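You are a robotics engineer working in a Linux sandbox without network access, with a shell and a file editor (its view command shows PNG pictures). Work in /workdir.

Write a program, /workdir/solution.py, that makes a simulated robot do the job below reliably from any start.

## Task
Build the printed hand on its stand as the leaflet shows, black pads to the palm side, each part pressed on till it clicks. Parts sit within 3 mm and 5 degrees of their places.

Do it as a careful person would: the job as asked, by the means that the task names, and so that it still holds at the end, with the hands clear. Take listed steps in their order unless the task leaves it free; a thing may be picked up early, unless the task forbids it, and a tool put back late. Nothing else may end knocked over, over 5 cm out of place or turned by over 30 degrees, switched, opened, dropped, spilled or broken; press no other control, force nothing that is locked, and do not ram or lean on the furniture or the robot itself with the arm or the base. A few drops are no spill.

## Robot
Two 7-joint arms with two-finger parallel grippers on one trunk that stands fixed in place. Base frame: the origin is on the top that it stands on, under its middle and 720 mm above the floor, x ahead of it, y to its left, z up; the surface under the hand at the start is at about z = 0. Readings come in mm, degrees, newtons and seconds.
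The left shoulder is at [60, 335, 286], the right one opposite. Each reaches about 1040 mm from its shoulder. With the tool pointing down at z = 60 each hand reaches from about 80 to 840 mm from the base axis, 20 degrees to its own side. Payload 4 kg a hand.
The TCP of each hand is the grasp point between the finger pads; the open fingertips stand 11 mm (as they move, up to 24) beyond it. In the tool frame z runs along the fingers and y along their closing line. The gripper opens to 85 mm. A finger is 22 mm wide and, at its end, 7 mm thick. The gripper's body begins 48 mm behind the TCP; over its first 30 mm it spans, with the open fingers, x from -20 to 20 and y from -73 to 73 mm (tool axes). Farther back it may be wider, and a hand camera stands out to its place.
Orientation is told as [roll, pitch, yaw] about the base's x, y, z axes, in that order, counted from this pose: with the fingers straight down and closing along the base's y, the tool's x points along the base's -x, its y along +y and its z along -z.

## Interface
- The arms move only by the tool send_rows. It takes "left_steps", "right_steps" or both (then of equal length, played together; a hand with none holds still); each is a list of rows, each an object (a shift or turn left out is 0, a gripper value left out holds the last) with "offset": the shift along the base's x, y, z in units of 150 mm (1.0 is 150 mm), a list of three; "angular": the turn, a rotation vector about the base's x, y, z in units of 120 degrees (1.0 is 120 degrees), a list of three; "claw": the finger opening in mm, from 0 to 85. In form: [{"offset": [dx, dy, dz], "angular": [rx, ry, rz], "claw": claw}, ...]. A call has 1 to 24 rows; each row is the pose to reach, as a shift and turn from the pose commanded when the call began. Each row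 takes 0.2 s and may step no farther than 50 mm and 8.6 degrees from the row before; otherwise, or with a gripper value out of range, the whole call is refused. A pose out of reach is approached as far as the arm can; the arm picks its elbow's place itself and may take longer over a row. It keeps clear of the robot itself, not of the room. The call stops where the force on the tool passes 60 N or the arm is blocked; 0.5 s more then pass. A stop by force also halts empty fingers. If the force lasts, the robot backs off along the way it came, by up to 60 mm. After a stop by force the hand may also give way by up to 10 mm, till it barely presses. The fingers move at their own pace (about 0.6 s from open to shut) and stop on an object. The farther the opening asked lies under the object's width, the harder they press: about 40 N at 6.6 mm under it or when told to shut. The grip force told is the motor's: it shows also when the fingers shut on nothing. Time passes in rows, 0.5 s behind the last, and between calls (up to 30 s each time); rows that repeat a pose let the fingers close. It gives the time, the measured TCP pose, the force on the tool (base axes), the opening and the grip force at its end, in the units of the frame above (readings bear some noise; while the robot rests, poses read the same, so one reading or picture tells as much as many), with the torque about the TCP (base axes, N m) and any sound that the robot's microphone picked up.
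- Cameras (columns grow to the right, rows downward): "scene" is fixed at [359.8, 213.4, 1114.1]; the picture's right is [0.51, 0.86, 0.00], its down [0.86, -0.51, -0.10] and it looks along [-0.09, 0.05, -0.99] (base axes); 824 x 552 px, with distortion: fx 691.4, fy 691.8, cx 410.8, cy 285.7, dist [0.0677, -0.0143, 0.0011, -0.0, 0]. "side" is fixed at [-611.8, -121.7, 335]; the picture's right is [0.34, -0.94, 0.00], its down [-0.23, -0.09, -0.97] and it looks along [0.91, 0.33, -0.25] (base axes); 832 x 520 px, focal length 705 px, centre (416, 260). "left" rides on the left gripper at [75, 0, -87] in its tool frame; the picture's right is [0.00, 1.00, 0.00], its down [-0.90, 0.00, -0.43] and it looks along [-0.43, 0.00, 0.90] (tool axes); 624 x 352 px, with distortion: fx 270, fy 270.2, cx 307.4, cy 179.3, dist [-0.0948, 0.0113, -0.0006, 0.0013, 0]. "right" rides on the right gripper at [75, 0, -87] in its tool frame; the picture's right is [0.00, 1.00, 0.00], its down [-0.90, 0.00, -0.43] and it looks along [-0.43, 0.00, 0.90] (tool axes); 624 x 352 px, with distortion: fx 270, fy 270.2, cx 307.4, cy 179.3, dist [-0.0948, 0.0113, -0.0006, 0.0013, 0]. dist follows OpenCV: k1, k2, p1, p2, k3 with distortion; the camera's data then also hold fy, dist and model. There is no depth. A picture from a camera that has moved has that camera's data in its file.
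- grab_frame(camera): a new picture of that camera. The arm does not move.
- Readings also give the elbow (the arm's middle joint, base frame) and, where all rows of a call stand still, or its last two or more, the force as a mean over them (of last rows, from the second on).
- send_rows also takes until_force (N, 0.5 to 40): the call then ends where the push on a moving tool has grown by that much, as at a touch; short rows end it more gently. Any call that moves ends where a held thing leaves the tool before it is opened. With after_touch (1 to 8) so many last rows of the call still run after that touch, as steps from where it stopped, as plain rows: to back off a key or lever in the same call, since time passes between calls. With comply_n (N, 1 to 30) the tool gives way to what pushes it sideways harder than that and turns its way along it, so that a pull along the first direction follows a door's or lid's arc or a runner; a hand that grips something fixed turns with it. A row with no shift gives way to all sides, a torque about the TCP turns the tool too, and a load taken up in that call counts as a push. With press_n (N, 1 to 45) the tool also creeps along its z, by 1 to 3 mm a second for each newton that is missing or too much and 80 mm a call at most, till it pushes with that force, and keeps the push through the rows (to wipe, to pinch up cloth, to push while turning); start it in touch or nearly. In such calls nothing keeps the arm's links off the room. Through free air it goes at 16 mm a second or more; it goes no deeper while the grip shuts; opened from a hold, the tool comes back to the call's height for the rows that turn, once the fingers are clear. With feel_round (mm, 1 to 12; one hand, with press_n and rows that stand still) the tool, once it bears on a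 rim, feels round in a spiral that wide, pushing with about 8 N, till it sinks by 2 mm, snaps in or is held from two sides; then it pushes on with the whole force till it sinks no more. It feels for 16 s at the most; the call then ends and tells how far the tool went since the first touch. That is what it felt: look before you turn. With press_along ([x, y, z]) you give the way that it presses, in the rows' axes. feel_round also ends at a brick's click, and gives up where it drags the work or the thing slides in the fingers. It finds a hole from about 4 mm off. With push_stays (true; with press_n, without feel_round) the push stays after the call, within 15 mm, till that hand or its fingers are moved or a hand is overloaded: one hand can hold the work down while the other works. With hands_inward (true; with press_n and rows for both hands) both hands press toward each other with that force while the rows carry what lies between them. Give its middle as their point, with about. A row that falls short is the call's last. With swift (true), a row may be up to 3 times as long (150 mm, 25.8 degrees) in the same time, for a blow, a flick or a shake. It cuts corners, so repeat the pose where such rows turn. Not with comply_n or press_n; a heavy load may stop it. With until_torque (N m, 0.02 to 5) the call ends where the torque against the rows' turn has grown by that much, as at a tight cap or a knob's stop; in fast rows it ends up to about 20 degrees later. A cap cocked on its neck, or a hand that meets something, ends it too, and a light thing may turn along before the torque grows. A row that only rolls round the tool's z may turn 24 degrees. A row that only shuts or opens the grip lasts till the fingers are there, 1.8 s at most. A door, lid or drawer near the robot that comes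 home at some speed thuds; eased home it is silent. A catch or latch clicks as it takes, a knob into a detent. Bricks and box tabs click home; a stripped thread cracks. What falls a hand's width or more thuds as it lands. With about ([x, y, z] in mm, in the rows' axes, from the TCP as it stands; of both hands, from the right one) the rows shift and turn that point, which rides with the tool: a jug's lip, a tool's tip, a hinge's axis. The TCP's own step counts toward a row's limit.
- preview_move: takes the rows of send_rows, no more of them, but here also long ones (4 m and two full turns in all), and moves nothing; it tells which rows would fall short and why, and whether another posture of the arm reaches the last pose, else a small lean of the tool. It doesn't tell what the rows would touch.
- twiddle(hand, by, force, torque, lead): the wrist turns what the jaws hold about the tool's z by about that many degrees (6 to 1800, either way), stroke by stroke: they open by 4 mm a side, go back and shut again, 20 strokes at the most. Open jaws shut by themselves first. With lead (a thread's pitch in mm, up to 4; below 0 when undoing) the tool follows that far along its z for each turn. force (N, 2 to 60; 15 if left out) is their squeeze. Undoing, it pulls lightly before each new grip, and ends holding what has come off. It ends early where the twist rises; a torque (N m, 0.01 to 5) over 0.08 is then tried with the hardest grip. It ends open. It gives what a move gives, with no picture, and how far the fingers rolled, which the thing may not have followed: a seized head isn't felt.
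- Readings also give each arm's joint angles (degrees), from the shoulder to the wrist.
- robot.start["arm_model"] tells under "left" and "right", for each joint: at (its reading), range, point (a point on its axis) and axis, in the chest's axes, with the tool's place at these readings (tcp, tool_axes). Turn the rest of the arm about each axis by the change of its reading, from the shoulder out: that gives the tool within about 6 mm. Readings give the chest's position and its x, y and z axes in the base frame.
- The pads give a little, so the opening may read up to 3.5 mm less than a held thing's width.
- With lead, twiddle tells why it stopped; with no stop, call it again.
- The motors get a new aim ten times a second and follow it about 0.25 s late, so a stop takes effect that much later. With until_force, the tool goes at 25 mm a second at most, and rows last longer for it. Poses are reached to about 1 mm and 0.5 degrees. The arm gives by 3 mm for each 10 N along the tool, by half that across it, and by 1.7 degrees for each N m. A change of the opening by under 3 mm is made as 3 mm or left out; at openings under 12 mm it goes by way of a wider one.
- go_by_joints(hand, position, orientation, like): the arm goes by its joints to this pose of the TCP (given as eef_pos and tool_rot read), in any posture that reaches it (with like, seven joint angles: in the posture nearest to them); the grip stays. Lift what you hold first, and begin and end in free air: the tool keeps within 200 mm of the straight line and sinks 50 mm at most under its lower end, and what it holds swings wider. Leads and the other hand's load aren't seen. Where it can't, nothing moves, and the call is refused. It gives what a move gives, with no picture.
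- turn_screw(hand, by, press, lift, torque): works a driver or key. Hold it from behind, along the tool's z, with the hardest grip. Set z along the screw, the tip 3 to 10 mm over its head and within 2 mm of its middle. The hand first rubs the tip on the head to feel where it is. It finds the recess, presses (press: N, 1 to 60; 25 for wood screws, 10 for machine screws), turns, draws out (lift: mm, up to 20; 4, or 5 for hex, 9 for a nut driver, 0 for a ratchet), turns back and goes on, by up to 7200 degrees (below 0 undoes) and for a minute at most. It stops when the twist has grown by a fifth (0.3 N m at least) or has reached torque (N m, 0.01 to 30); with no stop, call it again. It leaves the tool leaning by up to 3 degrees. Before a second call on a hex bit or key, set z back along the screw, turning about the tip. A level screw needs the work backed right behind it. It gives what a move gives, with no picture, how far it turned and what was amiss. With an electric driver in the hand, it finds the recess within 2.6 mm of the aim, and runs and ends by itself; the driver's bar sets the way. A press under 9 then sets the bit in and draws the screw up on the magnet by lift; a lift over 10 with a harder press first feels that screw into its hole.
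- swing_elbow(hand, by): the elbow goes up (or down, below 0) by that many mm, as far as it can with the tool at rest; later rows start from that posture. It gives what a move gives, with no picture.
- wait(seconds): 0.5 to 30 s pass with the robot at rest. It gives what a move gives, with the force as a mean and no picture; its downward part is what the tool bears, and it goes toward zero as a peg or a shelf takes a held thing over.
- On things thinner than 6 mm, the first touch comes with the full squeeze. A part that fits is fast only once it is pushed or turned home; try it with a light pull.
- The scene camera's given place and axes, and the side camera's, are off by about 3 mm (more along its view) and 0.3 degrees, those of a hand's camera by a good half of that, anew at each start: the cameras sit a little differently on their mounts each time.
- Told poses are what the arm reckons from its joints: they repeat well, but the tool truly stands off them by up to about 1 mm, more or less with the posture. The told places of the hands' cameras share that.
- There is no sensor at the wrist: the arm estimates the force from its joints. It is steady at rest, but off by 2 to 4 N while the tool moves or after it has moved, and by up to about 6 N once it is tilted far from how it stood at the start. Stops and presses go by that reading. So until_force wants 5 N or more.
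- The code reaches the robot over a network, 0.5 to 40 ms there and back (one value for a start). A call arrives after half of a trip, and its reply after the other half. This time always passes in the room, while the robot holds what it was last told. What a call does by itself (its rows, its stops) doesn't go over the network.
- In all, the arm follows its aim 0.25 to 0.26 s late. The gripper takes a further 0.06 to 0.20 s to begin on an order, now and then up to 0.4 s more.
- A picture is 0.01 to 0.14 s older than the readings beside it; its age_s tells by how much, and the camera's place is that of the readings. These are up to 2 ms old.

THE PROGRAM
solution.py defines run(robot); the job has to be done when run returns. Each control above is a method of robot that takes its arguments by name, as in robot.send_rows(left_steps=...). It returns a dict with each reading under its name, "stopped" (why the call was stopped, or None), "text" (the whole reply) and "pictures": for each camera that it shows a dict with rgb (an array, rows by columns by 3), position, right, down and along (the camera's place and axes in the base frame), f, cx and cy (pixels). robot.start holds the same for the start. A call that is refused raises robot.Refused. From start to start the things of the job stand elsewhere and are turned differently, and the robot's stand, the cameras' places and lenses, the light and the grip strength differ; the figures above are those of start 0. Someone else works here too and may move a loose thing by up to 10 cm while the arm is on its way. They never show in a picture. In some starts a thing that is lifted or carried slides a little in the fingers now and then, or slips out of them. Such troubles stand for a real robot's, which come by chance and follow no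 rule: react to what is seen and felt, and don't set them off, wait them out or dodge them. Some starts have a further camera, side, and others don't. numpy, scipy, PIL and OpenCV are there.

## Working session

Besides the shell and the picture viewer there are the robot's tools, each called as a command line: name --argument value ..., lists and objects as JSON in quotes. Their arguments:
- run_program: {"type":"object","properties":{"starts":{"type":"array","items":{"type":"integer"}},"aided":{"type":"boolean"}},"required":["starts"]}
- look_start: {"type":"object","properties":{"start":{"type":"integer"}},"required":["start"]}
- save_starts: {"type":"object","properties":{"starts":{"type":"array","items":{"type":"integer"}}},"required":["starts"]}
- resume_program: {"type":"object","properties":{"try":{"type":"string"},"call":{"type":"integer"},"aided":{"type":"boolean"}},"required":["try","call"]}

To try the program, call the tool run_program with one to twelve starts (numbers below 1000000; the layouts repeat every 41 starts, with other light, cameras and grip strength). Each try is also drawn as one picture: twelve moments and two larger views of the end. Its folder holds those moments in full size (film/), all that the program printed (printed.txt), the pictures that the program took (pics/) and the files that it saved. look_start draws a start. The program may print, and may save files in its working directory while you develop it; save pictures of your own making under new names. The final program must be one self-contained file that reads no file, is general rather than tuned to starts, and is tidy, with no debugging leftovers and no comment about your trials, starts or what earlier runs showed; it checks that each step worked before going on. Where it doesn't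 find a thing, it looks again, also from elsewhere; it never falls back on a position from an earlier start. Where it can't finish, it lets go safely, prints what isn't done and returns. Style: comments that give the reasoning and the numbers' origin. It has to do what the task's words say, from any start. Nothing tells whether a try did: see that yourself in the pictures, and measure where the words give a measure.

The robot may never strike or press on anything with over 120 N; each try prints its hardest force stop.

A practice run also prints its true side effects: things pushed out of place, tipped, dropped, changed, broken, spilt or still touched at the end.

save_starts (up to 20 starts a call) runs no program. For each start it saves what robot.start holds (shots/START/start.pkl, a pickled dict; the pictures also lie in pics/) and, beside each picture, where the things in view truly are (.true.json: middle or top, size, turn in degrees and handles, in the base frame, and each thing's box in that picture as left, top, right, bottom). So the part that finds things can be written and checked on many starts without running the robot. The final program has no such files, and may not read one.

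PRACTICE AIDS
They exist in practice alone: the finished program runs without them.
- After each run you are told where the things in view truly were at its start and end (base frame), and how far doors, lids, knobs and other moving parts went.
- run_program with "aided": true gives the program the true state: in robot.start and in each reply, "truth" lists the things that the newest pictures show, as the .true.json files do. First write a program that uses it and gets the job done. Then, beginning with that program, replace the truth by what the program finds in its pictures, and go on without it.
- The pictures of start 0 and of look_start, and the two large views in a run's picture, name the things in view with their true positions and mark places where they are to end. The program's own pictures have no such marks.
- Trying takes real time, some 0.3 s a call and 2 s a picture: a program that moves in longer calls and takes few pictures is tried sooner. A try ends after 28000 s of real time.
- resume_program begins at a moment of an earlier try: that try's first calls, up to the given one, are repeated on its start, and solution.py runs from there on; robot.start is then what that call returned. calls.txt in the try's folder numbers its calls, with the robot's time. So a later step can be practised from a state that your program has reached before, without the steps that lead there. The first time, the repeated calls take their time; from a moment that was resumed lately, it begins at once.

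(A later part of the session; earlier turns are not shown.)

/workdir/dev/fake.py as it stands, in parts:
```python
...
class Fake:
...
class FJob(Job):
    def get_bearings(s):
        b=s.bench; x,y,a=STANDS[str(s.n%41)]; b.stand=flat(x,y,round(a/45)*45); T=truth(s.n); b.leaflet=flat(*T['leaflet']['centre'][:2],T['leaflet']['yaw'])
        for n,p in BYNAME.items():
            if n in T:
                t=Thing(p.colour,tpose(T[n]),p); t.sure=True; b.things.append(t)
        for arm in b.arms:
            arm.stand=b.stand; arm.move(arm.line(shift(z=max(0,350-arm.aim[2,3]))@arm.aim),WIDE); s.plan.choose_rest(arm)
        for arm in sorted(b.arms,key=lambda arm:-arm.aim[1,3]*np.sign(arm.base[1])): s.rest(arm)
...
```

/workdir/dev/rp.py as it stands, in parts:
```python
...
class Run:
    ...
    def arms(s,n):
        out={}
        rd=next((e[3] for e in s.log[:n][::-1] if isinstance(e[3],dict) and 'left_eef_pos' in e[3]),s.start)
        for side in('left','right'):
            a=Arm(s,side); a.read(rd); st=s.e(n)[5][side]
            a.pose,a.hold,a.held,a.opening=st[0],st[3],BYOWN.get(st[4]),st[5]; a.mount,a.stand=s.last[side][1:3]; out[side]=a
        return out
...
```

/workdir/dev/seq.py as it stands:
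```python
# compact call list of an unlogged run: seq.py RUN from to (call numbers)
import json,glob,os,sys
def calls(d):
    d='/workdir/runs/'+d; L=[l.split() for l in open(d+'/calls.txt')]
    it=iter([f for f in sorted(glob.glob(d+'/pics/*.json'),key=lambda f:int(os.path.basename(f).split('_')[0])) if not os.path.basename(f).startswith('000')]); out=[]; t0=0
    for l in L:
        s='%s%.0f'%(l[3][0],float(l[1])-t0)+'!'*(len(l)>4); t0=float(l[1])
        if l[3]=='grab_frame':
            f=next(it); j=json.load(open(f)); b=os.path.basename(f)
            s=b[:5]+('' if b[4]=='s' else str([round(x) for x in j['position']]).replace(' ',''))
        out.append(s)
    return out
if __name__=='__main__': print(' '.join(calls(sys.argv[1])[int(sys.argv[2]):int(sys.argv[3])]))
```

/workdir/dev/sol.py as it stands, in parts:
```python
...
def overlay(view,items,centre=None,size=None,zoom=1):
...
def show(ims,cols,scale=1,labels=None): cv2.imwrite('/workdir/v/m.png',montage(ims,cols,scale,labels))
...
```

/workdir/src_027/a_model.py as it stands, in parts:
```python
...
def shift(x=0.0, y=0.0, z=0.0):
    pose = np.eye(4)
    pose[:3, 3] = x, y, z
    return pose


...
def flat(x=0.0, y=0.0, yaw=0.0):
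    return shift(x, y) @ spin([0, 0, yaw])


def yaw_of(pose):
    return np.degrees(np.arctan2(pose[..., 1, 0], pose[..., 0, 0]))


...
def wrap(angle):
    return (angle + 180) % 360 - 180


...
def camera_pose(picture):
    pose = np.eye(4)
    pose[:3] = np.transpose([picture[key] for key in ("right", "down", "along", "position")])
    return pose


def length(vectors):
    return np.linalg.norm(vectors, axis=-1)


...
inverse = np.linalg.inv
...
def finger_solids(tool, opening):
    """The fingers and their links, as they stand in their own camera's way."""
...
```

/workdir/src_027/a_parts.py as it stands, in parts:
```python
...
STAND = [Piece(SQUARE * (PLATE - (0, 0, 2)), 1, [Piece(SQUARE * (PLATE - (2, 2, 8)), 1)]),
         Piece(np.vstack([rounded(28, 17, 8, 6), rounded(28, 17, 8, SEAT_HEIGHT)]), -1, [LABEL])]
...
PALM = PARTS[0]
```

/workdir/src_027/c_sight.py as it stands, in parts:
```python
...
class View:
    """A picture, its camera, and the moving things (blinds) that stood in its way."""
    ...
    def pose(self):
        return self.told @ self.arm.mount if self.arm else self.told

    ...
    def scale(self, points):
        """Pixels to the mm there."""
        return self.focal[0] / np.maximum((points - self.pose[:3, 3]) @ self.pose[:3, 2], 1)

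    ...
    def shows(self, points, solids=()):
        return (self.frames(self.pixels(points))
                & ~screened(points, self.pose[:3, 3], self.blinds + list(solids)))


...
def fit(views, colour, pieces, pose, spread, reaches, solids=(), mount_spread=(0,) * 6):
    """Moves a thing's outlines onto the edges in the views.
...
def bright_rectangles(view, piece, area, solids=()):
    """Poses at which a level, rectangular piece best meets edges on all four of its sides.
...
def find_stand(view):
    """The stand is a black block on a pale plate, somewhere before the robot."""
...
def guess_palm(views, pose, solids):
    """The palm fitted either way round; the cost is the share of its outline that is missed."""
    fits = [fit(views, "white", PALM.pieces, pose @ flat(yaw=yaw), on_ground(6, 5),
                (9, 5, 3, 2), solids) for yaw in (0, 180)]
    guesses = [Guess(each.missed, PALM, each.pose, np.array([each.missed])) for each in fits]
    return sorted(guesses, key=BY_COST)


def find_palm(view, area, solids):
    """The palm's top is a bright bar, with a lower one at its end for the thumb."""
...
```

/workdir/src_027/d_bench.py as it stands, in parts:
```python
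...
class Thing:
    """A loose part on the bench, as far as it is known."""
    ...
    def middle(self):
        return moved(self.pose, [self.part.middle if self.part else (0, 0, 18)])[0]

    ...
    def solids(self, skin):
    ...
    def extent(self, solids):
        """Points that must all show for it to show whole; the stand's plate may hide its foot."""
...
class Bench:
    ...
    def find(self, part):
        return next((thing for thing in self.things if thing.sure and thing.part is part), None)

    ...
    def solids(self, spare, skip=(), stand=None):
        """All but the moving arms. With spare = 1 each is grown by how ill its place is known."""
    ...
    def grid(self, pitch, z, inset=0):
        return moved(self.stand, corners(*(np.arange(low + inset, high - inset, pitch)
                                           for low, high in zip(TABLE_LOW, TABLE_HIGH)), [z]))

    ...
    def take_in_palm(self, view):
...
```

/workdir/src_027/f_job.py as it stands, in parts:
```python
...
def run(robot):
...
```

run_program --starts '[16423,16411,16418,16400,16426,16429,16430,16440,16402,16419]'

```text
start 16423: the program ran to its end; ended at 1272 s after 536 calls; force stops 0; side effects: none; picture: runs/027_start16423/film.png
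truly, at the start (base frame, mm): white palm middle [475.0, 553.0, 47.0], turned -45.0 degrees; long yellow link middle [-18.0, 142.0, 21.0], turned 35.0 degrees; long green link middle [419.0, 382.0, 25.0], turned -15.0 degrees; long blue link middle [383.0, 183.0, 26.0], turned -86.0 degrees; long orange link middle [176.0, 106.0, 24.0], turned -119.0 degrees; red thumb link middle [645.0, 330.0, 22.0], turned 22.0 degrees; short yellow link middle [380.0, 356.0, 16.0], turned 120.0 degrees; short green link middle [211.0, -35.0, 18.0], turned 64.0 degrees; short blue link middle [145.0, 319.0, 19.0], turned 36.0 degrees; short orange link middle [165.0, 158.0, 18.0], turned 154.0 degrees; red thumb tip middle [40.0, 75.0, 15.0], turned 179.0 degrees; yellow fingertip middle [91.0, -142.0, 12.0], turned -87.0 degrees; green fingertip middle [380.0, 275.0, 13.0], turned -52.0 degrees; blue fingertip middle [202.0, 308.0, 13.0], turned -32.0 degrees; orange fingertip middle [432.0, 309.0, 13.0], turned -5.0 degrees; leaflet middle [481.0, 77.0, 133.0], turned -137.0 degrees
truly, at the end (base frame, mm): white palm middle [285.0, 190.0, 73.0], turned -135.0 degrees; long yellow link middle [320.0, 225.0, 131.0], turned -135.0 degrees; long green link middle [303.0, 208.0, 135.0], turned -135.0 degrees; long blue link middle [287.0, 192.0, 136.0], turned -134.0 degrees; long orange link middle [270.0, 175.0, 134.0], turned -135.0 degrees; red thumb link middle [250.0, 155.0, 88.0], turned -135.0 degrees; short yellow link middle [320.0, 225.0, 157.0], turned -135.0 degrees; short green link middle [303.0, 208.0, 167.0], turned -135.0 degrees; short blue link middle [287.0, 192.0, 171.0], turned -135.0 degrees; short orange link middle [270.0, 175.0, 166.0], turned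 -135.0 degrees; red thumb tip middle [250.0, 155.0, 115.0], turned -135.0 degrees; yellow fingertip middle [320.0, 225.0, 174.0], turned -135.0 degrees; green fingertip middle [303.0, 208.0, 188.0], turned -135.0 degrees; blue fingertip middle [287.0, 192.0, 193.0], turned -135.0 degrees; orange fingertip middle [270.0, 175.0, 186.0], turned -135.0 degrees; leaflet middle [481.0, 77.0, 133.0], turned -137.0 degrees
The hand is built.

start 16411: the program ran to its end; ended at 946 s after 462 calls; force stops 0; side effects: none; picture: runs/027_start16411/film.png
truly, at the start (base frame, mm): white palm middle [283.0, 530.0, 47.0], turned -168.0 degrees; long yellow link middle [503.0, 10.0, 21.0], turned 93.0 degrees; long green link middle [385.0, 295.0, 25.0], turned -16.0 degrees; long blue link middle [257.0, 35.0, 26.0], turned 78.0 degrees; long orange link middle [228.0, -134.0, 24.0], turned -78.0 degrees; red thumb link middle [370.0, 246.0, 22.0], turned -104.0 degrees; short yellow link middle [168.0, 252.0, 16.0], turned -177.0 degrees; short green link middle [265.0, -242.0, 18.0], turned -141.0 degrees; short blue link middle [317.0, 36.0, 19.0], turned 34.0 degrees; short orange link middle [159.0, 328.0, 18.0], turned 99.0 degrees; red thumb tip middle [179.0, 151.0, 15.0], turned 10.0 degrees; yellow fingertip middle [181.0, -187.0, 12.0], turned 56.0 degrees; green fingertip middle [108.0, 219.0, 13.0], turned -41.0 degrees; blue fingertip middle [252.0, 366.0, 13.0], turned 88.0 degrees; orange fingertip middle [324.0, 312.0, 13.0], turned 153.0 degrees; leaflet middle [547.0, 290.0, 133.0], turned -89.0 degrees
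truly, at the end (base frame, mm): white palm middle [267.0, 186.0, 73.0], turned -90.0 degrees; long yellow link middle [267.0, 235.0, 131.0], turned -90.0 degrees; long green link middle [267.0, 212.0, 135.0], turned -90.0 degrees; long blue link middle [267.0, 188.0, 136.0], turned -89.0 degrees; long orange link middle [267.0, 165.0, 134.0], turned -89.0 degrees; red thumb link middle [267.0, 136.0, 88.0], turned -91.0 degrees; short yellow link middle [267.0, 235.0, 157.0], turned -89.0 degrees; short green link middle [267.0, 212.0, 167.0], turned -90.0 degrees; short blue link middle [267.0, 188.0, 171.0], turned -90.0 degrees; short orange link middle [267.0, 165.0, 166.0], turned -90.0 degrees; red thumb tip middle [267.0, 136.0, 115.0], turned -90.0 degrees; yellow fingertip middle [267.0, 235.0, 174.0], turned -90.0 degrees; green fingertip middle [267.0, 212.0, 188.0], turned -91.0 degrees; blue fingertip middle [267.0, 188.0, 193.0], turned -90.0 degrees; orange fingertip middle [267.0, 165.0, 186.0], turned -90.0 degrees
The hand is built.

start 16418: the program ran to its end; ended at 850 s after 419 calls; force stops 0; side effects: none; picture: runs/027_start16418/film.png
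truly, at the start (base frame, mm): white palm middle [212.0, 613.0, 47.0], turned -165.0 degrees; long yellow link middle [397.0, -152.0, 21.0], turned 48.0 degrees; long green link middle [242.0, 475.0, 25.0], turned -180.0 degrees; long blue link middle [185.0, -210.0, 26.0], turned -78.0 degrees; long orange link middle [281.0, 58.0, 24.0], turned 67.0 degrees; red thumb link middle [64.0, 505.0, 22.0], turned 80.0 degrees; short yellow link middle [234.0, 714.0, 16.0], turned -6.0 degrees; short green link middle [203.0, -25.0, 18.0], turned 169.0 degrees; short blue link middle [181.0, 158.0, 19.0], turned 122.0 degrees; short orange link middle [193.0, 18.0, 18.0], turned -73.0 degrees; red thumb tip middle [234.0, -183.0, 15.0], turned 135.0 degrees; yellow fingertip middle [145.0, -10.0, 12.0], turned 125.0 degrees; green fingertip middle [239.0, 370.0, 13.0], turned 178.0 degrees; blue fingertip middle [340.0, 367.0, 13.0], turned 24.0 degrees; orange fingertip middle [111.0, 232.0, 13.0], turned 105.0 degrees; leaflet middle [514.0, 282.0, 133.0], turned -86.0 degrees
truly, at the end (base frame, mm): white palm middle [267.0, 236.0, 73.0], turned -90.0 degrees; long yellow link middle [267.0, 285.0, 131.0], turned -89.0 degrees; long green link middle [267.0, 262.0, 135.0], turned -90.0 degrees; long blue link middle [267.0, 238.0, 136.0], turned -90.0 degrees; long orange link middle [267.0, 215.0, 134.0], turned -89.0 degrees; red thumb link middle [267.0, 186.0, 88.0], turned -90.0 degrees; short yellow link middle [267.0, 285.0, 157.0], turned -89.0 degrees; short green link middle [267.0, 262.0, 167.0], turned -90.0 degrees; short blue link middle [267.0, 238.0, 171.0], turned -91.0 degrees; short orange link middle [267.0, 215.0, 166.0], turned -91.0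 degrees; red thumb tip middle [267.0, 186.0, 115.0], turned -90.0 degrees; yellow fingertip middle [267.0, 285.0, 174.0], turned -90.0 degrees; green fingertip middle [267.0, 262.0, 188.0], turned -90.0 degrees; blue fingertip middle [267.0, 238.0, 193.0], turned -90.0 degrees; orange fingertip middle [267.0, 215.0, 186.0], turned -90.0 degrees
Setback: stopped (left hand): the held thing left the tool; the commanded pose is now the measured one.
The hand is built.

start 16400: the program ran to its end; ended at 726 s after 361 calls; force stops 0; side effects: none; picture: runs/027_start16400/film.png
truly, at the start (base frame, mm): white palm middle [518.0, 511.0, 47.0], turned -157.0 degrees; long yellow link middle [209.0, -182.0, 21.0], turned -134.0 degrees; long green link middle [430.0, 159.0, 25.0], turned 125.0 degrees; long blue link middle [251.0, 248.0, 26.0], turned 81.0 degrees; long orange link middle [187.0, -37.0, 24.0], turned 19.0 degrees; red thumb link middle [437.0, 356.0, 22.0], turned 140.0 degrees; short yellow link middle [371.0, 452.0, 16.0], turned -134.0 degrees; short green link middle [123.0, 75.0, 18.0], turned -20.0 degrees; short blue link middle [291.0, 88.0, 19.0], turned 54.0 degrees; short orange link middle [223.0, -8.0, 18.0], turned 95.0 degrees; red thumb tip middle [194.0, 79.0, 15.0], turned 107.0 degrees; yellow fingertip middle [-30.0, -108.0, 12.0], turned 102.0 degrees; green fingertip middle [371.0, 367.0, 13.0], turned 154.0 degrees; blue fingertip middle [498.0, 251.0, 13.0], turned 42.0 degrees; orange fingertip middle [191.0, 166.0, 13.0], turned 18.0 degrees; leaflet middle [552.0, 79.0, 133.0], turned -139.0 degrees
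truly, at the end (base frame, mm): white palm middle [285.0, 190.0, 73.0], turned -135.0 degrees; long yellow link middle [320.0, 225.0, 131.0], turned -135.0 degrees; long green link middle [303.0, 208.0, 135.0], turned -134.0 degrees; long blue link middle [287.0, 192.0, 136.0], turned -135.0 degrees; long orange link middle [270.0, 175.0, 134.0], turned -135.0 degrees; red thumb link middle [250.0, 155.0, 88.0], turned -135.0 degrees; short yellow link middle [320.0, 225.0, 157.0], turned -135.0 degrees; short green link middle [303.0, 208.0, 167.0], turned -135.0 degrees; short blue link middle [287.0, 192.0, 171.0], turned -135.0 degrees; short orange link middle [270.0, 175.0, 166.0], turned -135.0 degrees; red thumb tip middle [250.0, 155.0, 115.0], turned -135.0 degrees; yellow fingertip middle [320.0, 225.0, 174.0], turned -135.0 degrees; green fingertip middle [303.0, 208.0, 188.0], turned -135.0 degrees; blue fingertip middle [287.0, 192.0, 193.0], turned -135.0 degrees; orange fingertip middle [270.0, 175.0, 186.0], turned -136.0 degrees
The hand is built.

start 16426: the program ran to its end; ended at 1089 s after 512 calls; force stops 0; side effects: none; picture: runs/027_start16426/film.png
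truly, at the start (base frame, mm): white palm middle [273.0, 470.0, 47.0], turned -55.0 degrees; long yellow link middle [90.0, -196.0, 21.0], turned -116.0 degrees; long green link middle [531.0, 383.0, 25.0], turned -37.0 degrees; long blue link middle [165.0, 81.0, 26.0], turned -34.0 degrees; long orange link middle [128.0, -134.0, 24.0], turned -127.0 degrees; red thumb link middle [353.0, 179.0, 22.0], turned -137.0 degrees; short yellow link middle [218.0, 329.0, 16.0], turned 90.0 degrees; short green link middle [229.0, 32.0, 18.0], turned -75.0 degrees; short blue link middle [13.0, -248.0, 19.0], turned 45.0 degrees; short orange link middle [16.0, -150.0, 18.0], turned -65.0 degrees; red thumb tip middle [-57.0, -123.0, 15.0], turned -155.0 degrees; yellow fingertip middle [-98.0, 16.0, 12.0], turned -149.0 degrees; green fingertip middle [131.0, 241.0, 13.0], turned 42.0 degrees; blue fingertip middle [326.0, 106.0, 13.0], turned -123.0 degrees; orange fingertip middle [155.0, -46.0, 13.0], turned -105.0 degrees; leaflet middle [433.0, -20.0, 133.0], turned -141.0 degrees
truly, at the end (base frame, mm): white palm middle [214.0, 119.0, 73.0], turned -135.0 degrees; long yellow link middle [249.0, 154.0, 131.0], turned -135.0 degrees; long green link middle [232.0, 138.0, 135.0], turned -136.0 degrees; long blue link middle [216.0, 121.0, 136.0], turned -136.0 degrees; long orange link middle [199.0, 104.0, 134.0], turned -135.0 degrees; red thumb link middle [180.0, 84.0, 88.0], turned -136.0 degrees; short yellow link middle [249.0, 154.0, 157.0], turned -135.0 degrees; short green link middle [232.0, 138.0, 167.0], turned -136.0 degrees; short blue link middle [216.0, 121.0, 171.0], turned -135.0 degrees; short orange link middle [199.0, 104.0, 166.0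], turned -135.0 degrees; red thumb tip middle [180.0, 84.0, 115.0], turned -135.0 degrees; yellow fingertip middle [249.0, 154.0, 174.0], turned -135.0 degrees; green fingertip middle [232.0, 138.0, 188.0], turned -135.0 degrees; blue fingertip middle [216.0, 121.0, 193.0], turned -134.0 degrees; orange fingertip middle [199.0, 104.0, 186.0], turned -135.0 degrees; leaflet middle [433.0, -20.0, 133.0], turned -141.0 degrees
Setback: no clear way for the yellow fingertip.
The hand is built.

start 16429: the program ran to its end; ended at 1291 s after 605 calls; force stops 0; side effects: none; picture: runs/027_start16429/film.png
truly, at the start (base frame, mm): white palm middle [296.0, 324.0, 47.0], turned 75.0 degrees; long yellow link middle [187.0, -53.0, 21.0], turned -108.0 degrees; long green link middle [1.0, 269.0, 25.0], turned 22.0 degrees; long blue link middle [237.0, -56.0, 26.0], turned -51.0 degrees; long orange link middle [305.0, 54.0, 24.0], turned -105.0 degrees; red thumb link middle [173.0, 297.0, 22.0], turned 144.0 degrees; short yellow link middle [86.0, 64.0, 16.0], turned -141.0 degrees; short green link middle [241.0, 233.0, 18.0], turned 10.0 degrees; short blue link middle [257.0, -354.0, 19.0], turned -81.0 degrees; short orange link middle [257.0, -153.0, 18.0], turned 44.0 degrees; red thumb tip middle [196.0, -159.0, 15.0], turned -163.0 degrees; yellow fingertip middle [14.0, -194.0, 12.0], turned 39.0 degrees; green fingertip middle [351.0, 177.0, 13.0], turned -30.0 degrees; blue fingertip middle [181.0, 379.0, 13.0], turned 78.0 degrees; orange fingertip middle [293.0, 431.0, 13.0], turned 4.0 degrees; leaflet middle [485.0, 87.0, 133.0], turned -89.0 degrees
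truly, at the end (base frame, mm): white palm middle [217.0, 86.0, 73.0], turned -90.0 degrees; long yellow link middle [217.0, 135.0, 131.0], turned -90.0 degrees; long green link middle [217.0, 112.0, 135.0], turned -90.0 degrees; long blue link middle [217.0, 88.0, 136.0], turned -91.0 degrees; long orange link middle [217.0, 65.0, 134.0], turned -90.0 degrees; red thumb link middle [218.0, 36.0, 88.0], turned -91.0 degrees; short yellow link middle [217.0, 135.0, 157.0], turned -90.0 degrees; short green link middle [217.0, 112.0, 167.0], turned -91.0 degrees; short blue link middle [217.0, 88.0, 171.0], turned -90.0 degrees; short orange link middle [217.0, 65.0, 166.0], turned -90.0 degrees; red thumb tip middle [218.0, 36.0, 115.0], turned -90.0 degrees; yellow fingertip middle [217.0, 135.0, 174.0], turned -90.0 degrees; green fingertip middle [217.0, 112.0, 188.0], turned -90.0 degrees; blue fingertip middle [217.0, 88.0, 193.0], turned -90.0 degrees; orange fingertip middle [217.0, 65.0, 186.0], turned -90.0 degrees
Setback: stopped in row 4 (right hand): the held thing left the tool; the commanded pose is now the measured one.
Setback: stopped (left hand): the held thing left the tool; the commanded pose is now the measured one.
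The hand is built.

start 16430: the program ran to its end; ended at 1009 s after 482 calls; force stops 0; side effects: none; picture: runs/027_start16430/film.png
truly, at the start (base frame, mm): white palm middle [237.0, 353.0, 47.0], turned -122.0 degrees; long yellow link middle [288.0, 73.0, 21.0], turned 42.0 degrees; long green link middle [283.0, 25.0, 25.0], turned -139.0 degrees; long blue link middle [203.0, -286.0, 26.0], turned 7.0 degrees; long orange link middle [171.0, -383.0, 24.0], turned 99.0 degrees; red thumb link middle [96.0, -16.0, 22.0], turned -64.0 degrees; short yellow link middle [328.0, 44.0, 16.0], turned 169.0 degrees; short green link middle [105.0, -88.0, 18.0], turned -72.0 degrees; short blue link middle [243.0, -5.0, 19.0], turned -180.0 degrees; short orange link middle [84.0, -179.0, 18.0], turned -62.0 degrees; red thumb tip middle [298.0, -177.0, 15.0], turned 118.0 degrees; yellow fingertip middle [256.0, -366.0, 12.0], turned 52.0 degrees; green fingertip middle [240.0, 36.0, 13.0], turned -177.0 degrees; blue fingertip middle [177.0, -8.0, 13.0], turned -66.0 degrees; orange fingertip middle [155.0, -213.0, 13.0], turned -158.0 degrees; leaflet middle [516.0, -83.0, 133.0], turned -103.0 degrees
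truly, at the end (base frame, mm): white palm middle [217.0, -114.0, 73.0], turned -90.0 degrees; long yellow link middle [217.0, -65.0, 131.0], turned -91.0 degrees; long green link middle [217.0, -88.0, 135.0], turned -90.0 degrees; long blue link middle [217.0, -112.0, 136.0], turned -91.0 degrees; long orange link middle [217.0, -135.0, 134.0], turned -90.0 degrees; red thumb link middle [217.0, -164.0, 88.0], turned -90.0 degrees; short yellow link middle [217.0, -65.0, 157.0], turned -90.0 degrees; short green link middle [217.0, -88.0, 167.0], turned -90.0 degrees; short blue link middle [217.0, -112.0, 171.0], turned -90.0 degrees; short orange link middle [217.0, -135.0, 166.0], turned -91.0 degrees; red thumb tip middle [217.0, -164.0, 115.0], turned -90.0 degrees; yellow fingertip middle [217.0, -65.0, 174.0], turned -91.0 degrees; green fingertip middle [217.0, -88.0, 188.0], turned -91.0 degrees; blue fingertip middle [217.0, -112.0, 193.0], turned -89.0 degrees; orange fingertip middle [217.0, -135.0, 186.0], turned -90.0 degrees
The hand is built.

start 16440: the program ran to its end; ended at 935 s after 444 calls; force stops 0; side effects: none; picture: runs/027_start16440/film.png
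truly, at the start (base frame, mm): white palm middle [369.0, 345.0, 47.0], turned 124.0 degrees; long yellow link middle [185.0, 123.0, 21.0], turned -115.0 degrees; long green link middle [282.0, 210.0, 25.0], turned 66.0 degrees; long blue link middle [64.0, -167.0, 26.0], turned 99.0 degrees; long orange link middle [253.0, -172.0, 24.0], turned 142.0 degrees; red thumb link middle [259.0, 148.0, 22.0], turned -132.0 degrees; short yellow link middle [298.0, 377.0, 16.0], turned -180.0 degrees; short green link middle [254.0, -52.0, 18.0], turned 72.0 degrees; short blue link middle [178.0, 84.0, 19.0], turned 83.0 degrees; short orange link middle [179.0, 44.0, 18.0], turned -81.0 degrees; red thumb tip middle [279.0, -225.0, 15.0], turned -85.0 degrees; yellow fingertip middle [369.0, -391.0, 12.0], turned 57.0 degrees; green fingertip middle [356.0, -173.0, 13.0], turned 81.0 degrees; blue fingertip middle [175.0, 355.0, 13.0], turned 30.0 degrees; orange fingertip middle [235.0, 205.0, 13.0], turned 18.0 degrees; leaflet middle [548.0, 143.0, 133.0], turned -94.0 degrees
truly, at the end (base frame, mm): white palm middle [267.0, 36.0, 73.0], turned -90.0 degrees; long yellow link middle [267.0, 85.0, 131.0], turned -90.0 degrees; long green link middle [267.0, 62.0, 135.0], turned -90.0 degrees; long blue link middle [267.0, 38.0, 136.0], turned -90.0 degrees; long orange link middle [267.0, 15.0, 134.0], turned -90.0 degrees; red thumb link middle [267.0, -14.0, 88.0], turned -90.0 degrees; short yellow link middle [267.0, 85.0, 157.0], turned -90.0 degrees; short green link middle [267.0, 62.0, 167.0], turned -90.0 degrees; short blue link middle [267.0, 38.0, 171.0], turned -90.0 degrees; short orange link middle [267.0, 15.0, 166.0], turned -90.0 degrees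; red thumb tip middle [267.0, -14.0, 115.0], turned -90.0 degrees; yellow fingertip middle [267.0, 85.0, 174.0], turned -90.0 degrees; green fingertip middle [267.0, 62.0, 188.0], turned -90.0 degrees; blue fingertip middle [267.0, 38.0, 193.0], turned -90.0 degrees; orange fingertip middle [267.0, 15.0, 186.0], turned -90.0 degrees
The hand is built.

start 16402: the program ran to its end; ended at 910 s after 439 calls; force stops 0; side effects: none; picture: runs/027_start16402/film.png
truly, at the start (base frame, mm): white palm middle [270.0, 217.0, 47.0], turned -49.0 degrees; long yellow link middle [286.0, -294.0, 21.0], turned -159.0 degrees; long green link middle [362.0, -278.0, 25.0], turned -5.0 degrees; long blue link middle [383.0, -382.0, 26.0], turned 121.0 degrees; long orange link middle [113.0, -246.0, 24.0], turned -27.0 degrees; red thumb link middle [181.0, 77.0, 22.0], turned 83.0 degrees; short yellow link middle [383.0, -147.0, 16.0], turned 97.0 degrees; short green link middle [505.0, -485.0, 18.0], turned -143.0 degrees; short blue link middle [346.0, -321.0, 19.0], turned -158.0 degrees; short orange link middle [183.0, -154.0, 18.0], turned -96.0 degrees; red thumb tip middle [395.0, -232.0, 15.0], turned 44.0 degrees; yellow fingertip middle [141.0, -289.0, 12.0], turned -51.0 degrees; green fingertip middle [359.0, 129.0, 13.0], turned 39.0 degrees; blue fingertip middle [397.0, -13.0, 13.0], turned 144.0 degrees; orange fingertip middle [264.0, 318.0, 13.0], turned -6.0 degrees; leaflet middle [568.0, -155.0, 133.0], turned -83.0 degrees
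truly, at the end (base frame, mm): white palm middle [267.0, -164.0, 73.0], turned -90.0 degrees; long yellow link middle [267.0, -115.0, 131.0], turned -89.0 degrees; long green link middle [267.0, -138.0, 135.0], turned -90.0 degrees; long blue link middle [267.0, -162.0, 136.0], turned -90.0 degrees; long orange link middle [267.0, -185.0, 134.0], turned -90.0 degrees; red thumb link middle [267.0, -214.0, 88.0], turned -90.0 degrees; short yellow link middle [267.0, -115.0, 157.0], turned -90.0 degrees; short green link middle [267.0, -138.0, 167.0], turned -90.0 degrees; short blue link middle [267.0, -162.0, 171.0], turned -91.0 degrees; short orange link middle [267.0, -185.0, 166.0], turned -90.0 degrees; red thumb tip middle [267.0, -214.0, 115.0], turned -90.0 degrees; yellow fingertip middle [267.0, -115.0, 174.0], turned -90.0 degrees; green fingertip middle [267.0, -138.0, 188.0], turned -90.0 degrees; blue fingertip middle [267.0, -162.0, 193.0], turned -91.0 degrees; orange fingertip middle [267.0, -185.0, 186.0], turned -90.0 degrees
Setback: stopped (right hand): the held thing left the tool; the commanded pose is now the measured one.
The hand is built.

start 16419: the program ran to its end; ended at 1000 s after 518 calls; force stops 0; side effects: none; picture: runs/027_start16419/film.png
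truly, at the start (base frame, mm): white palm middle [264.0, 251.0, 47.0], turned -6.0 degrees; long yellow link middle [279.0, 196.0, 21.0], turned 46.0 degrees; long green link middle [200.0, 23.0, 25.0], turned -138.0 degrees; long blue link middle [273.0, 104.0, 26.0], turned -97.0 degrees; long orange link middle [134.0, -413.0, 24.0], turned 169.0 degrees; red thumb link middle [353.0, 99.0, 22.0], turned 57.0 degrees; short yellow link middle [10.0, 265.0, 16.0], turned -161.0 degrees; short green link middle [217.0, -238.0, 18.0], turned 41.0 degrees; short blue link middle [79.0, -37.0, 19.0], turned 97.0 degrees; short orange link middle [124.0, -125.0, 18.0], turned 138.0 degrees; red thumb tip middle [217.0, -32.0, 15.0], turned -140.0 degrees; yellow fingertip middle [293.0, -146.0, 12.0], turned -92.0 degrees; green fingertip middle [261.0, 320.0, 13.0], turned 3.0 degrees; blue fingertip middle [26.0, 173.0, 13.0], turned 24.0 degrees; orange fingertip middle [141.0, 175.0, 13.0], turned 60.0 degrees; leaflet middle [505.0, 105.0, 133.0], turned -97.0 degrees
truly, at the end (base frame, mm): white palm middle [217.0, 86.0, 73.0], turned -90.0 degrees; long yellow link middle [217.0, 135.0, 131.0], turned -90.0 degrees; long green link middle [217.0, 112.0, 135.0], turned -90.0 degrees; long blue link middle [217.0, 88.0, 136.0], turned -90.0 degrees; long orange link middle [217.0, 65.0, 134.0], turned -90.0 degrees; red thumb link middle [217.0, 36.0, 88.0], turned -90.0 degrees; short yellow link middle [217.0, 135.0, 157.0], turned -90.0 degrees; short green link middle [217.0, 112.0, 167.0], turned -90.0 degrees; short blue link middle [217.0, 88.0, 171.0], turned -90.0 degrees; short orange link middle [217.0, 65.0, 166.0], turned -90.0 degrees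; red thumb tip middle [217.0, 36.0, 115.0], turned -90.0 degrees; yellow fingertip middle [217.0, 135.0, 174.0], turned -90.0 degrees; green fingertip middle [217.0, 112.0, 188.0], turned -90.0 degrees; blue fingertip middle [217.0, 88.0, 193.0], turned -90.0 degrees; orange fingertip middle [217.0, 65.0, 186.0], turned -90.0 degrees
Setback: stopped (left hand): the held thing left the tool; the commanded pose is now the measured one.
Setback: stopped (left hand): the held thing left the tool; the commanded pose is now the measured one.
The hand is built.
```

```bash
cd /workdir && cd dev && export OMP_NUM_THREADS=1 && python seq.py 027_start16423 40 330 | sed 's/ [gs][0-9]*!\?/./g' | cut -c1-2600; cat slips.py
```

```text
056_r[542,354,190]. 059_r[91,-10,173]. 062_r[181,-150,173]. 064_r[300,62,189]... 069_l[513,469,204]. 072_l[345,463,284]. 074_l[752,298,218].... 081_l[-183,185,178]... 086_l[-38,-199,218]. 088_l[-50,-210,198].. 092_l[154,-15,188]... 097_l[188,-171,186]... 102_l[539,-41,421].. 105_l[596,291,332]. 108_l[604,468,255]. 110_l[784,287,142]..... 117_r[-95,-83,369]. 120_r[-232,-161,314].. 124_r[206,-178,298]... 129_r[50,-588,267]..... 136_r[264,222,214]. 138_r[274,241,315]. 141_r[384,9,276]. 143_r[159,-215,318]. 145_r[285,-278,361]. 147_r[278,-274,354]. 149_r[262,-170,162]... 154_r[-288,-14,172]. 156_r[-358,55,215]... 161_r[246,178,165]. 163_r[299,300,208].. 167_l[754,409,298]. 169_l[806,515,221]. 171_l[837,491,193]. 173_l[561,671,304]. 175_l[428,807,278].. 178_l[192,78,208].. 182_l[802,280,266]. 184_l[692,228,231].. 187_l[392,488,331].... 193_r[-247,-193,260]..... 200_r[36,-547,380]..... 207_l[419,385,338] 208_s. 210_l[328,302,307]. 212_l[464,452,220]. 214_l[467,431,185]. 216_l[582,656,186].. 219_l[519,508,225]. 222_l[518,509,170]... 226_l[241,147,238]......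 233_s.. 236_l[719,351,179]. 238_l[714,355,125].... 243_l[196,102,256]...... 250_s... 254_r[24,184,146]. 256_r[38,171,93].... 261_r[208,124,146].... 266_r[208,125,145] 267_s... 271_r[215,-128,128]... 275_r[218,-10,170]. 277_r[218,-11,114]... 281_r[304,206,279]...... 288_s... 292_r[-82,101,177]. 294_r[-78,98,122].... 299_r[373,277,298]...... 306_s... 310_r[212,169,184]. 312_r[213,170,129].... 317_r[325,227,304]...... 324_s... 328_l[490,362,185]. 330_l[490,362,130].... 335_l[251,156,305]...... 342_s... 346_l[387,108,187]. 348_l[385,109,133].... 353_l[233,138,308]...... 360_s... 364_l[418,292,169]. 366_l[418,291,114]... 370_l[372,278,320]
from rp import *
for d in sorted(glob.glob('/workdir/runs/0*')):
    if not os.path.exists(d+'/log.pkl') or '_PALM=' in open(d+'/solution.py').read() or d.split('/')[-1]<'010': continue
    L=pickle.load(open(d+'/log.pkl','rb'))
    for i,e in enumerate(L):
        if isinstance(e[3],dict) and 'left the tool' in str(e[3].get('stopped')):
            s='left' if 'left hand' in e[3]['stopped'] else 'right'; p=np.array(e[3][s+'_eef_pos']); name=e[5][s][4]
            q=next(x[3] for x in L[i-1::-1] if isinstance(x[3],dict) and s+'_eef_pos' in x[3])
            T=next((x[3]['T'][TN[name]] for x in L[i+2:] if x[1]=='grab_frame' and TN[name] in x[3]['T']),None) if name else None
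            if T: print(d[-11:],e[1][:2],name,'dt%.1f'%(e[3]['clock']-q['clock']),'went%.0f'%length(p-q[s+'_eef_pos']),'z%.0f'%p[2],'roll%.0f'%length((p-T['centre'])[:2]),T.get('tilt',0))
```

View /workdir/runs/027_start16423/film.png

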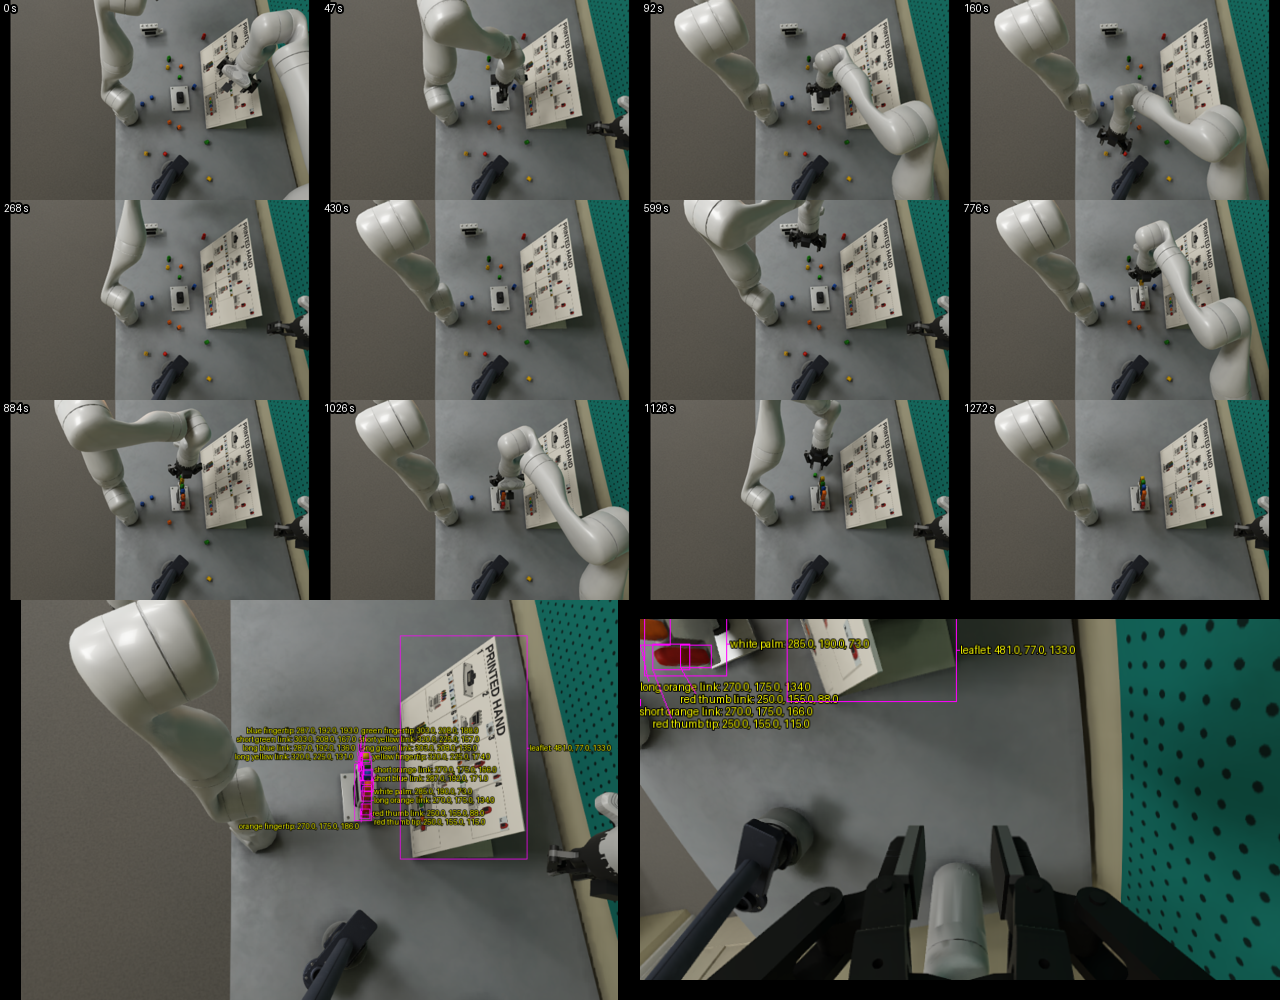

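```bash
cd /workdir/dev && export OMP_NUM_THREADS=1 OPENBLAS_NUM_THREADS=1 && cat > un.py <<'E'
"""replay pictures of an unaided run"""
from fake import *
import os,re
class Un:
    def __init__(s,run):
        s.d='/workdir/runs/'+run+'/pics/'; n=int(run.split('start')[1])%41; s.n=n
        r=Fake(n); j=FJob(r); j.n=n; j.log=['']; j.rest=lambda a:None; j.get_bearings(); s.b=j.bench; s.j=j
        s.F=[os.path.basename(f)[:-5] for f in sorted(glob.glob(s.d+'*.json'),key=lambda f:int(os.path.basename(f).split('_')[0])) if 'true' not in f]
        s.F=[f for f in s.F if not f.startswith('000')]
    def view(s,name):
        f=s.d+name+'.json'; pic=dict(json.load(open(f)),rgb=cv2.imread(f[:-4]+'png')[...,::-1]); side=name.split('_')[1]
        if side=='scene': return View(pic)
        a=s.b.arms[side=='right']; return View(pic,finger_solids(camera_pose(pic)@inverse(a.camera),85),a)
    def calib(s):
        b=s.b; sc=[i for i,f in enumerate(s.F) if 'scene' in f]; i=next(i for i,k in zip(sc,sc[1:]) if k-i>6); e=sc[sc.index(i)+1]; s.first=i
        for a in b.arms:
            V=[s.view(f) for f in s.F[i+1:e] if a.side in f]
            best=fit(V,"white",STAND,b.stand,(8,8,0.7,0.1,0.1,2),(16,9,5,3,2,2),[x for t in b.things for x in t.solids(1)],(2,2,3,0.2,0.2,0.25))
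            a.mount=best.mount; a.stand=shift(z=best.pose[2,3])@flat(*best.pose[:2,3],yaw_of(best.pose))
        return e
E
cat > t23b.py <<'E'
from un import *
u=Un('027_start16423'); e=u.calib(); b=u.b; t=b.find(PALM); S=b.solids(0,[t]); ims=[]; L=[]
for f in u.F:
    if int(f[:3])>222: break
    v=u.view(f)
    if not v.shows(t.extent(S),S).all(): continue
    G=guess_palm([v],t.pose,S); R=bright_rectangles(v,PALM.pieces[0],b.grid(100,0,40),S)
    print(f,[(round(float(g.cost),2),round(float(wrap(yaw_of(g.pose)-yaw_of(t.pose))))) for g in G],[length((p-t.pose)[:3,3]).round() for p in R],find_palm(v,b.grid(100,0,40),S) is not None)
    z=int(v.scale(t.middle())*170); ims.append(cv2.resize(overlay(v,[(PALM.pieces,t.pose,(0,0,255))],t.middle(),z,2),(240,240))); L.append(f)
show(ims[:15],5,1,L[:15])
E
python t23b.py
```

```text
001_scene [(0.49, -177), (0.56, -8)] [np.float64(16.0)] True
002_left [(0.13, 0), (0.25, -180)] [np.float64(1.0)] True
006_scene [(0.36, -180), (0.6, -10)] [np.float64(16.0)] True
007_left [(0.11, 0), (0.26, -180)] [np.float64(1.0)] True
013_scene [(0.39, -180), (0.52, -7)] [np.float64(16.0)] True
033_right [(0.18, 0), (0.34, 180)] [np.float64(394.0)] False
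046_scene [(0.43, -179), (0.61, -9)] [np.float64(16.0), np.float64(315.0), np.float64(289.0)] True
108_left [(0.2, -180), (0.22, 0)] [np.float64(1.0), np.float64(281.0)] True
163_right [(0.21, 0), (0.42, -180)] [np.float64(280.0), np.float64(288.0)] False
208_scene [(0.31, 1), (0.4, -180)] [np.float64(33.0), np.float64(51.0), np.float64(16.0)] False
214_left [(0.11, 0), (0.22, 180)] [np.float64(252.0), np.float64(14.0), np.float64(220.0)] True
216_left [(0.21, 0), (0.54, -180)] [np.float64(280.0), np.float64(3.0)] True
219_left [(0.14, 0), (0.16, -180)] [np.float64(4.0)] True
222_left [(0.42, 0), (0.55, -179)] [] False
```

View /workdir/v/m.png

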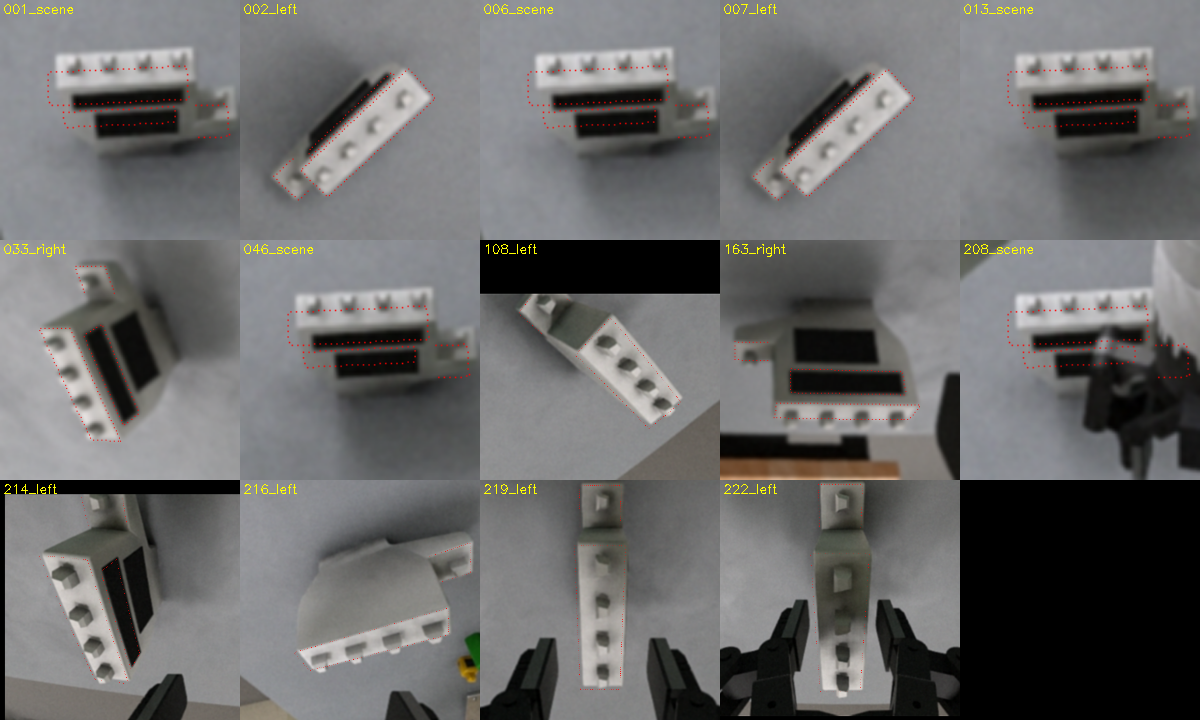

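```bash
cd /workdir/dev && export OMP_NUM_THREADS=1 OPENBLAS_NUM_THREADS=1 && cat > tsc.py <<'E'
from un import *
def one(d):
    run=d.split('/')[-1]; u=Un(run); b=u.b; t=b.find(PALM); S=b.solids(0,[t])
    sc=[i for i,f in enumerate(u.F) if 'scene' in f]; i=next(i for i,k in zip(sc,sc[1:]) if k-i>6)
    v=u.view(u.F[i]); s=find_stand(v); p=find_palm(v,b.grid(100,0,40),S) if t else None
    es=None if s is None else (s-b.stand)[:2,3]; ep=None if p is None else (p-t.pose)[:2,3]
    f=lambda e:'-' if e is None else '%.0f'%length(e)
    return f'{run[9:]}:{f(es)}/{f(ep)}/{f(None if es is None or ep is None else ep-es)}'
from multiprocessing import Pool
print(' '.join(Pool(2).map(one,[d for k in('019','020','022','023','027') for d in sorted(glob.glob(f'/workdir/runs/{k}_*'))])))
E
timeout 560 python tsc.py
```

```text
101:7/1/7 67:10/-/- 72:9/3/6 73:13/-/- 75:7/-/- 76:3/1/2 77:4/9/8 79:2/2/3 80:3/1/5 84:8/3/6 4103:9/4/5 4104:8/3/7 4106:14/2/11 4108:3/-/- 4116:15/3/13 4120:10/3/8 4125:10/7/10 4128:13/-/- 4133:3/4/5 4137:5/-/- 4140:2/3/1 8201:12/8/6 8210:13/6/7 8212:8/-/- 8213:5/7/2 8214:8/6/2 8215:18/8/11 8217:1/6/7 8225:14/10/11 8226:10/4/7 8237:6/-/- 12300:2/2/3 12305:15/-/- 12307:7/3/4 12309:6/3/6 12311:9/12/3 12318:8/-/- 12321:13/9/4 12322:4/3/4 12323:9/11/4 12324:12/10/3 12327:-/2/- 12329:2/3/2 16400:7/6/2 16402:9/6/4 16411:4/7/3 16418:7/-/- 16419:7/5/7 16423:9/15/6 16426:2/8/9 16429:11/11/2 16430:5/4/6 16440:-/-/-
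```

```bash
cd /workdir/dev && export OMP_NUM_THREADS=1 OPENBLAS_NUM_THREADS=1 && cat > tpm.py <<'E'
from un import *
def one(d):
    run=d.split('/')[-1]; u=Un(run); b=u.b; t=b.find(PALM)
    if not t: return None
    e=u.calib(); g=np.random.default_rng(int(run[9:])); out=[]
    # stand calibration from 22 mm off
    a=b.arms[0]; V=[u.view(f) for f in u.F[u.first+1:e] if a.side in f]; m=a.mount; a.mount=np.eye(4); S=[x for th in b.things for x in th.solids(1)]
    off=flat(yaw=g.uniform(0,360))@shift(22); f=fit(V,"white",STAND,shift(*off[:3,3])@b.stand,(8,8,0.7,0.1,0.1,2),(16,9,5,3,2,2),S,(2,2,3,0.2,0.2,0.25))
    fs=find_stand(V[0]); a.mount=m
    cal=(round(float(length((f.pose-a.stand)[:2,3])),1),round(float(f.missed),2),None if fs is None else round(float(length((fs-b.stand)[:2,3]))))
    b.things.remove(t); S=b.solids(0); V=[]
    for f in u.F[u.first+1:u.first+60]:
        if 'scene' in f: continue
        pic=json.load(open(u.d+f+'.json'))
        if length((np.array(pic['position'])-t.middle())[:2])<110 and pic['position'][2]<185 and V: break
        v=u.view(f)
        if v.shows(t.extent(S),S).all(): V.append(v)
    for k in range(2):
        off=flat(yaw=g.uniform(0,360))@shift(16); th=Thing('white',shift(*off[:3,3])@t.pose,PALM); b.things.append(th); r='unsure'
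        for i,v in enumerate(V):
            b.take_in_palm(v)
            if th not in b.things: r='lost'; break
            if th.sure: r='ok'; break
        if r!='lost' and length((th.pose-t.pose)[:2,3])>3.5: r+='-off'
        if r=='ok' and abs(wrap(yaw_of(th.pose)-yaw_of(t.pose)))>5: r='turned'
        if th in b.things: b.things.remove(th)
        out.append(r)
    return run[9:],cal,out
from multiprocessing import Pool
R=[r for r in Pool(2).map(one,[d for k in('019','020','022','023','027') for d in sorted(glob.glob(f'/workdir/runs/{k}_*'))]) if r]
print(Counter(x for r in R for x in r[2])); print([(r[0],r[2]) for r in R if set(r[2])-{'ok','unsure'}][:12])
print('cal bad',[(r[0],r[1][:2]) for r in R if r[1][0]>0.7]); print('find_stand',[r[1][2] for r in R])
E
timeout 570 python tpm.py
```

```text
Counter({'lost': 89, 'ok': 10, 'unsure': 4, 'unsure-off': 2, 'ok-off': 1})
[('101', ['lost', 'lost']), ('67', ['lost', 'lost']), ('72', ['lost', 'lost']), ('73', ['ok', 'lost']), ('75', ['lost', 'lost']), ('76', ['lost', 'lost']), ('77', ['lost', 'ok']), ('79', ['lost', 'lost']), ('80', ['lost', 'lost']), ('84', ['unsure', 'lost']), ('4103', ['lost', 'lost']), ('4104', ['lost', 'lost'])]
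cal bad [('101', (31.7, 0.72)), ('72', (9.5, 0.46)), ('73', (14.8, 0.01)), ('75', (31.2, 0.86)), ('76', (13.7, 0.52)), ('77', (17.4, 0.73)), ('79', (14.1, 0.51)), ('80', (25.2, 0.55)), ('84', (16.3, 0.53)), ('4103', (23.4, 0.83)), ('4104', (19.3, 0.79)), ('4108', (21.8, 0.59)), ('4116', (21.0, 0.68)), ('4120', (18.2, 0.48)), ('4125', (25.0, 0.54)), ('4128', (24.3, 0.88)), ('4133', (24.9, 0.82)), ('4137', (7.6, 0.62)), ('4140', (21.2, 0.48)), ('8201', (20.2, 0.65)), ('8210', (27.7, 0.72)), ('8212', (24.6, 0.58)), ('8213', (25.0, 0.71)), ('8214', (19.1, 0.53)), ('8215', (27.5, 0.71)), ('8217', (27.3, 0.61)), ('8225', (28.4, 0.69)), ('8226', (11.9, 0.47)), ('8237', (21.2, 0.53)), ('12300', (20.6, 0.74)), ('12305', (22.5, 0.83)), ('12307', (28.7, 0.74)), ('12309', (24.6, 0.88)), ('12311', (19.7, 0.83)), ('12318', (28.0, 0.75)), ('12321', (23.6, 0.56)), ('12322', (19.7, 0.8)), ('12323', (10.4, 0.75)), ('12324', (20.3, 0.7)), ('12327', (11.3, 0.5)), ('12329', (19.0, 0.83)), ('16400', (18.3, 0.78)), ('16402', (13.1, 0.63)), ('16411', (21.3, 0.86)), ('16418', (17.6, 0.53)), ('16419', (16.4, 0.72)), ('16423', (12.1, 0.71)), ('16426', (16.7, 0.54)), ('16429', (14.6, 0.66)), ('16430', (26.3, 0.8)), ('16440', (20.6, 0.54))]
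find_stand [8, 13, 5, 18, 14, 4, 5, 1, 3, 9, 10, 8, 8, 12, 12, 10, 11, 5, 6, 7, 1, 8, 8, 5, 3, 4, 12, 6, 11, 9, 10, 2, 9, 4, 8, 2, 4, 5, 5, 5, 3, 6, 4, 2, 9, 3, 6, 8, 8, 11, 3, 5, 1]
```

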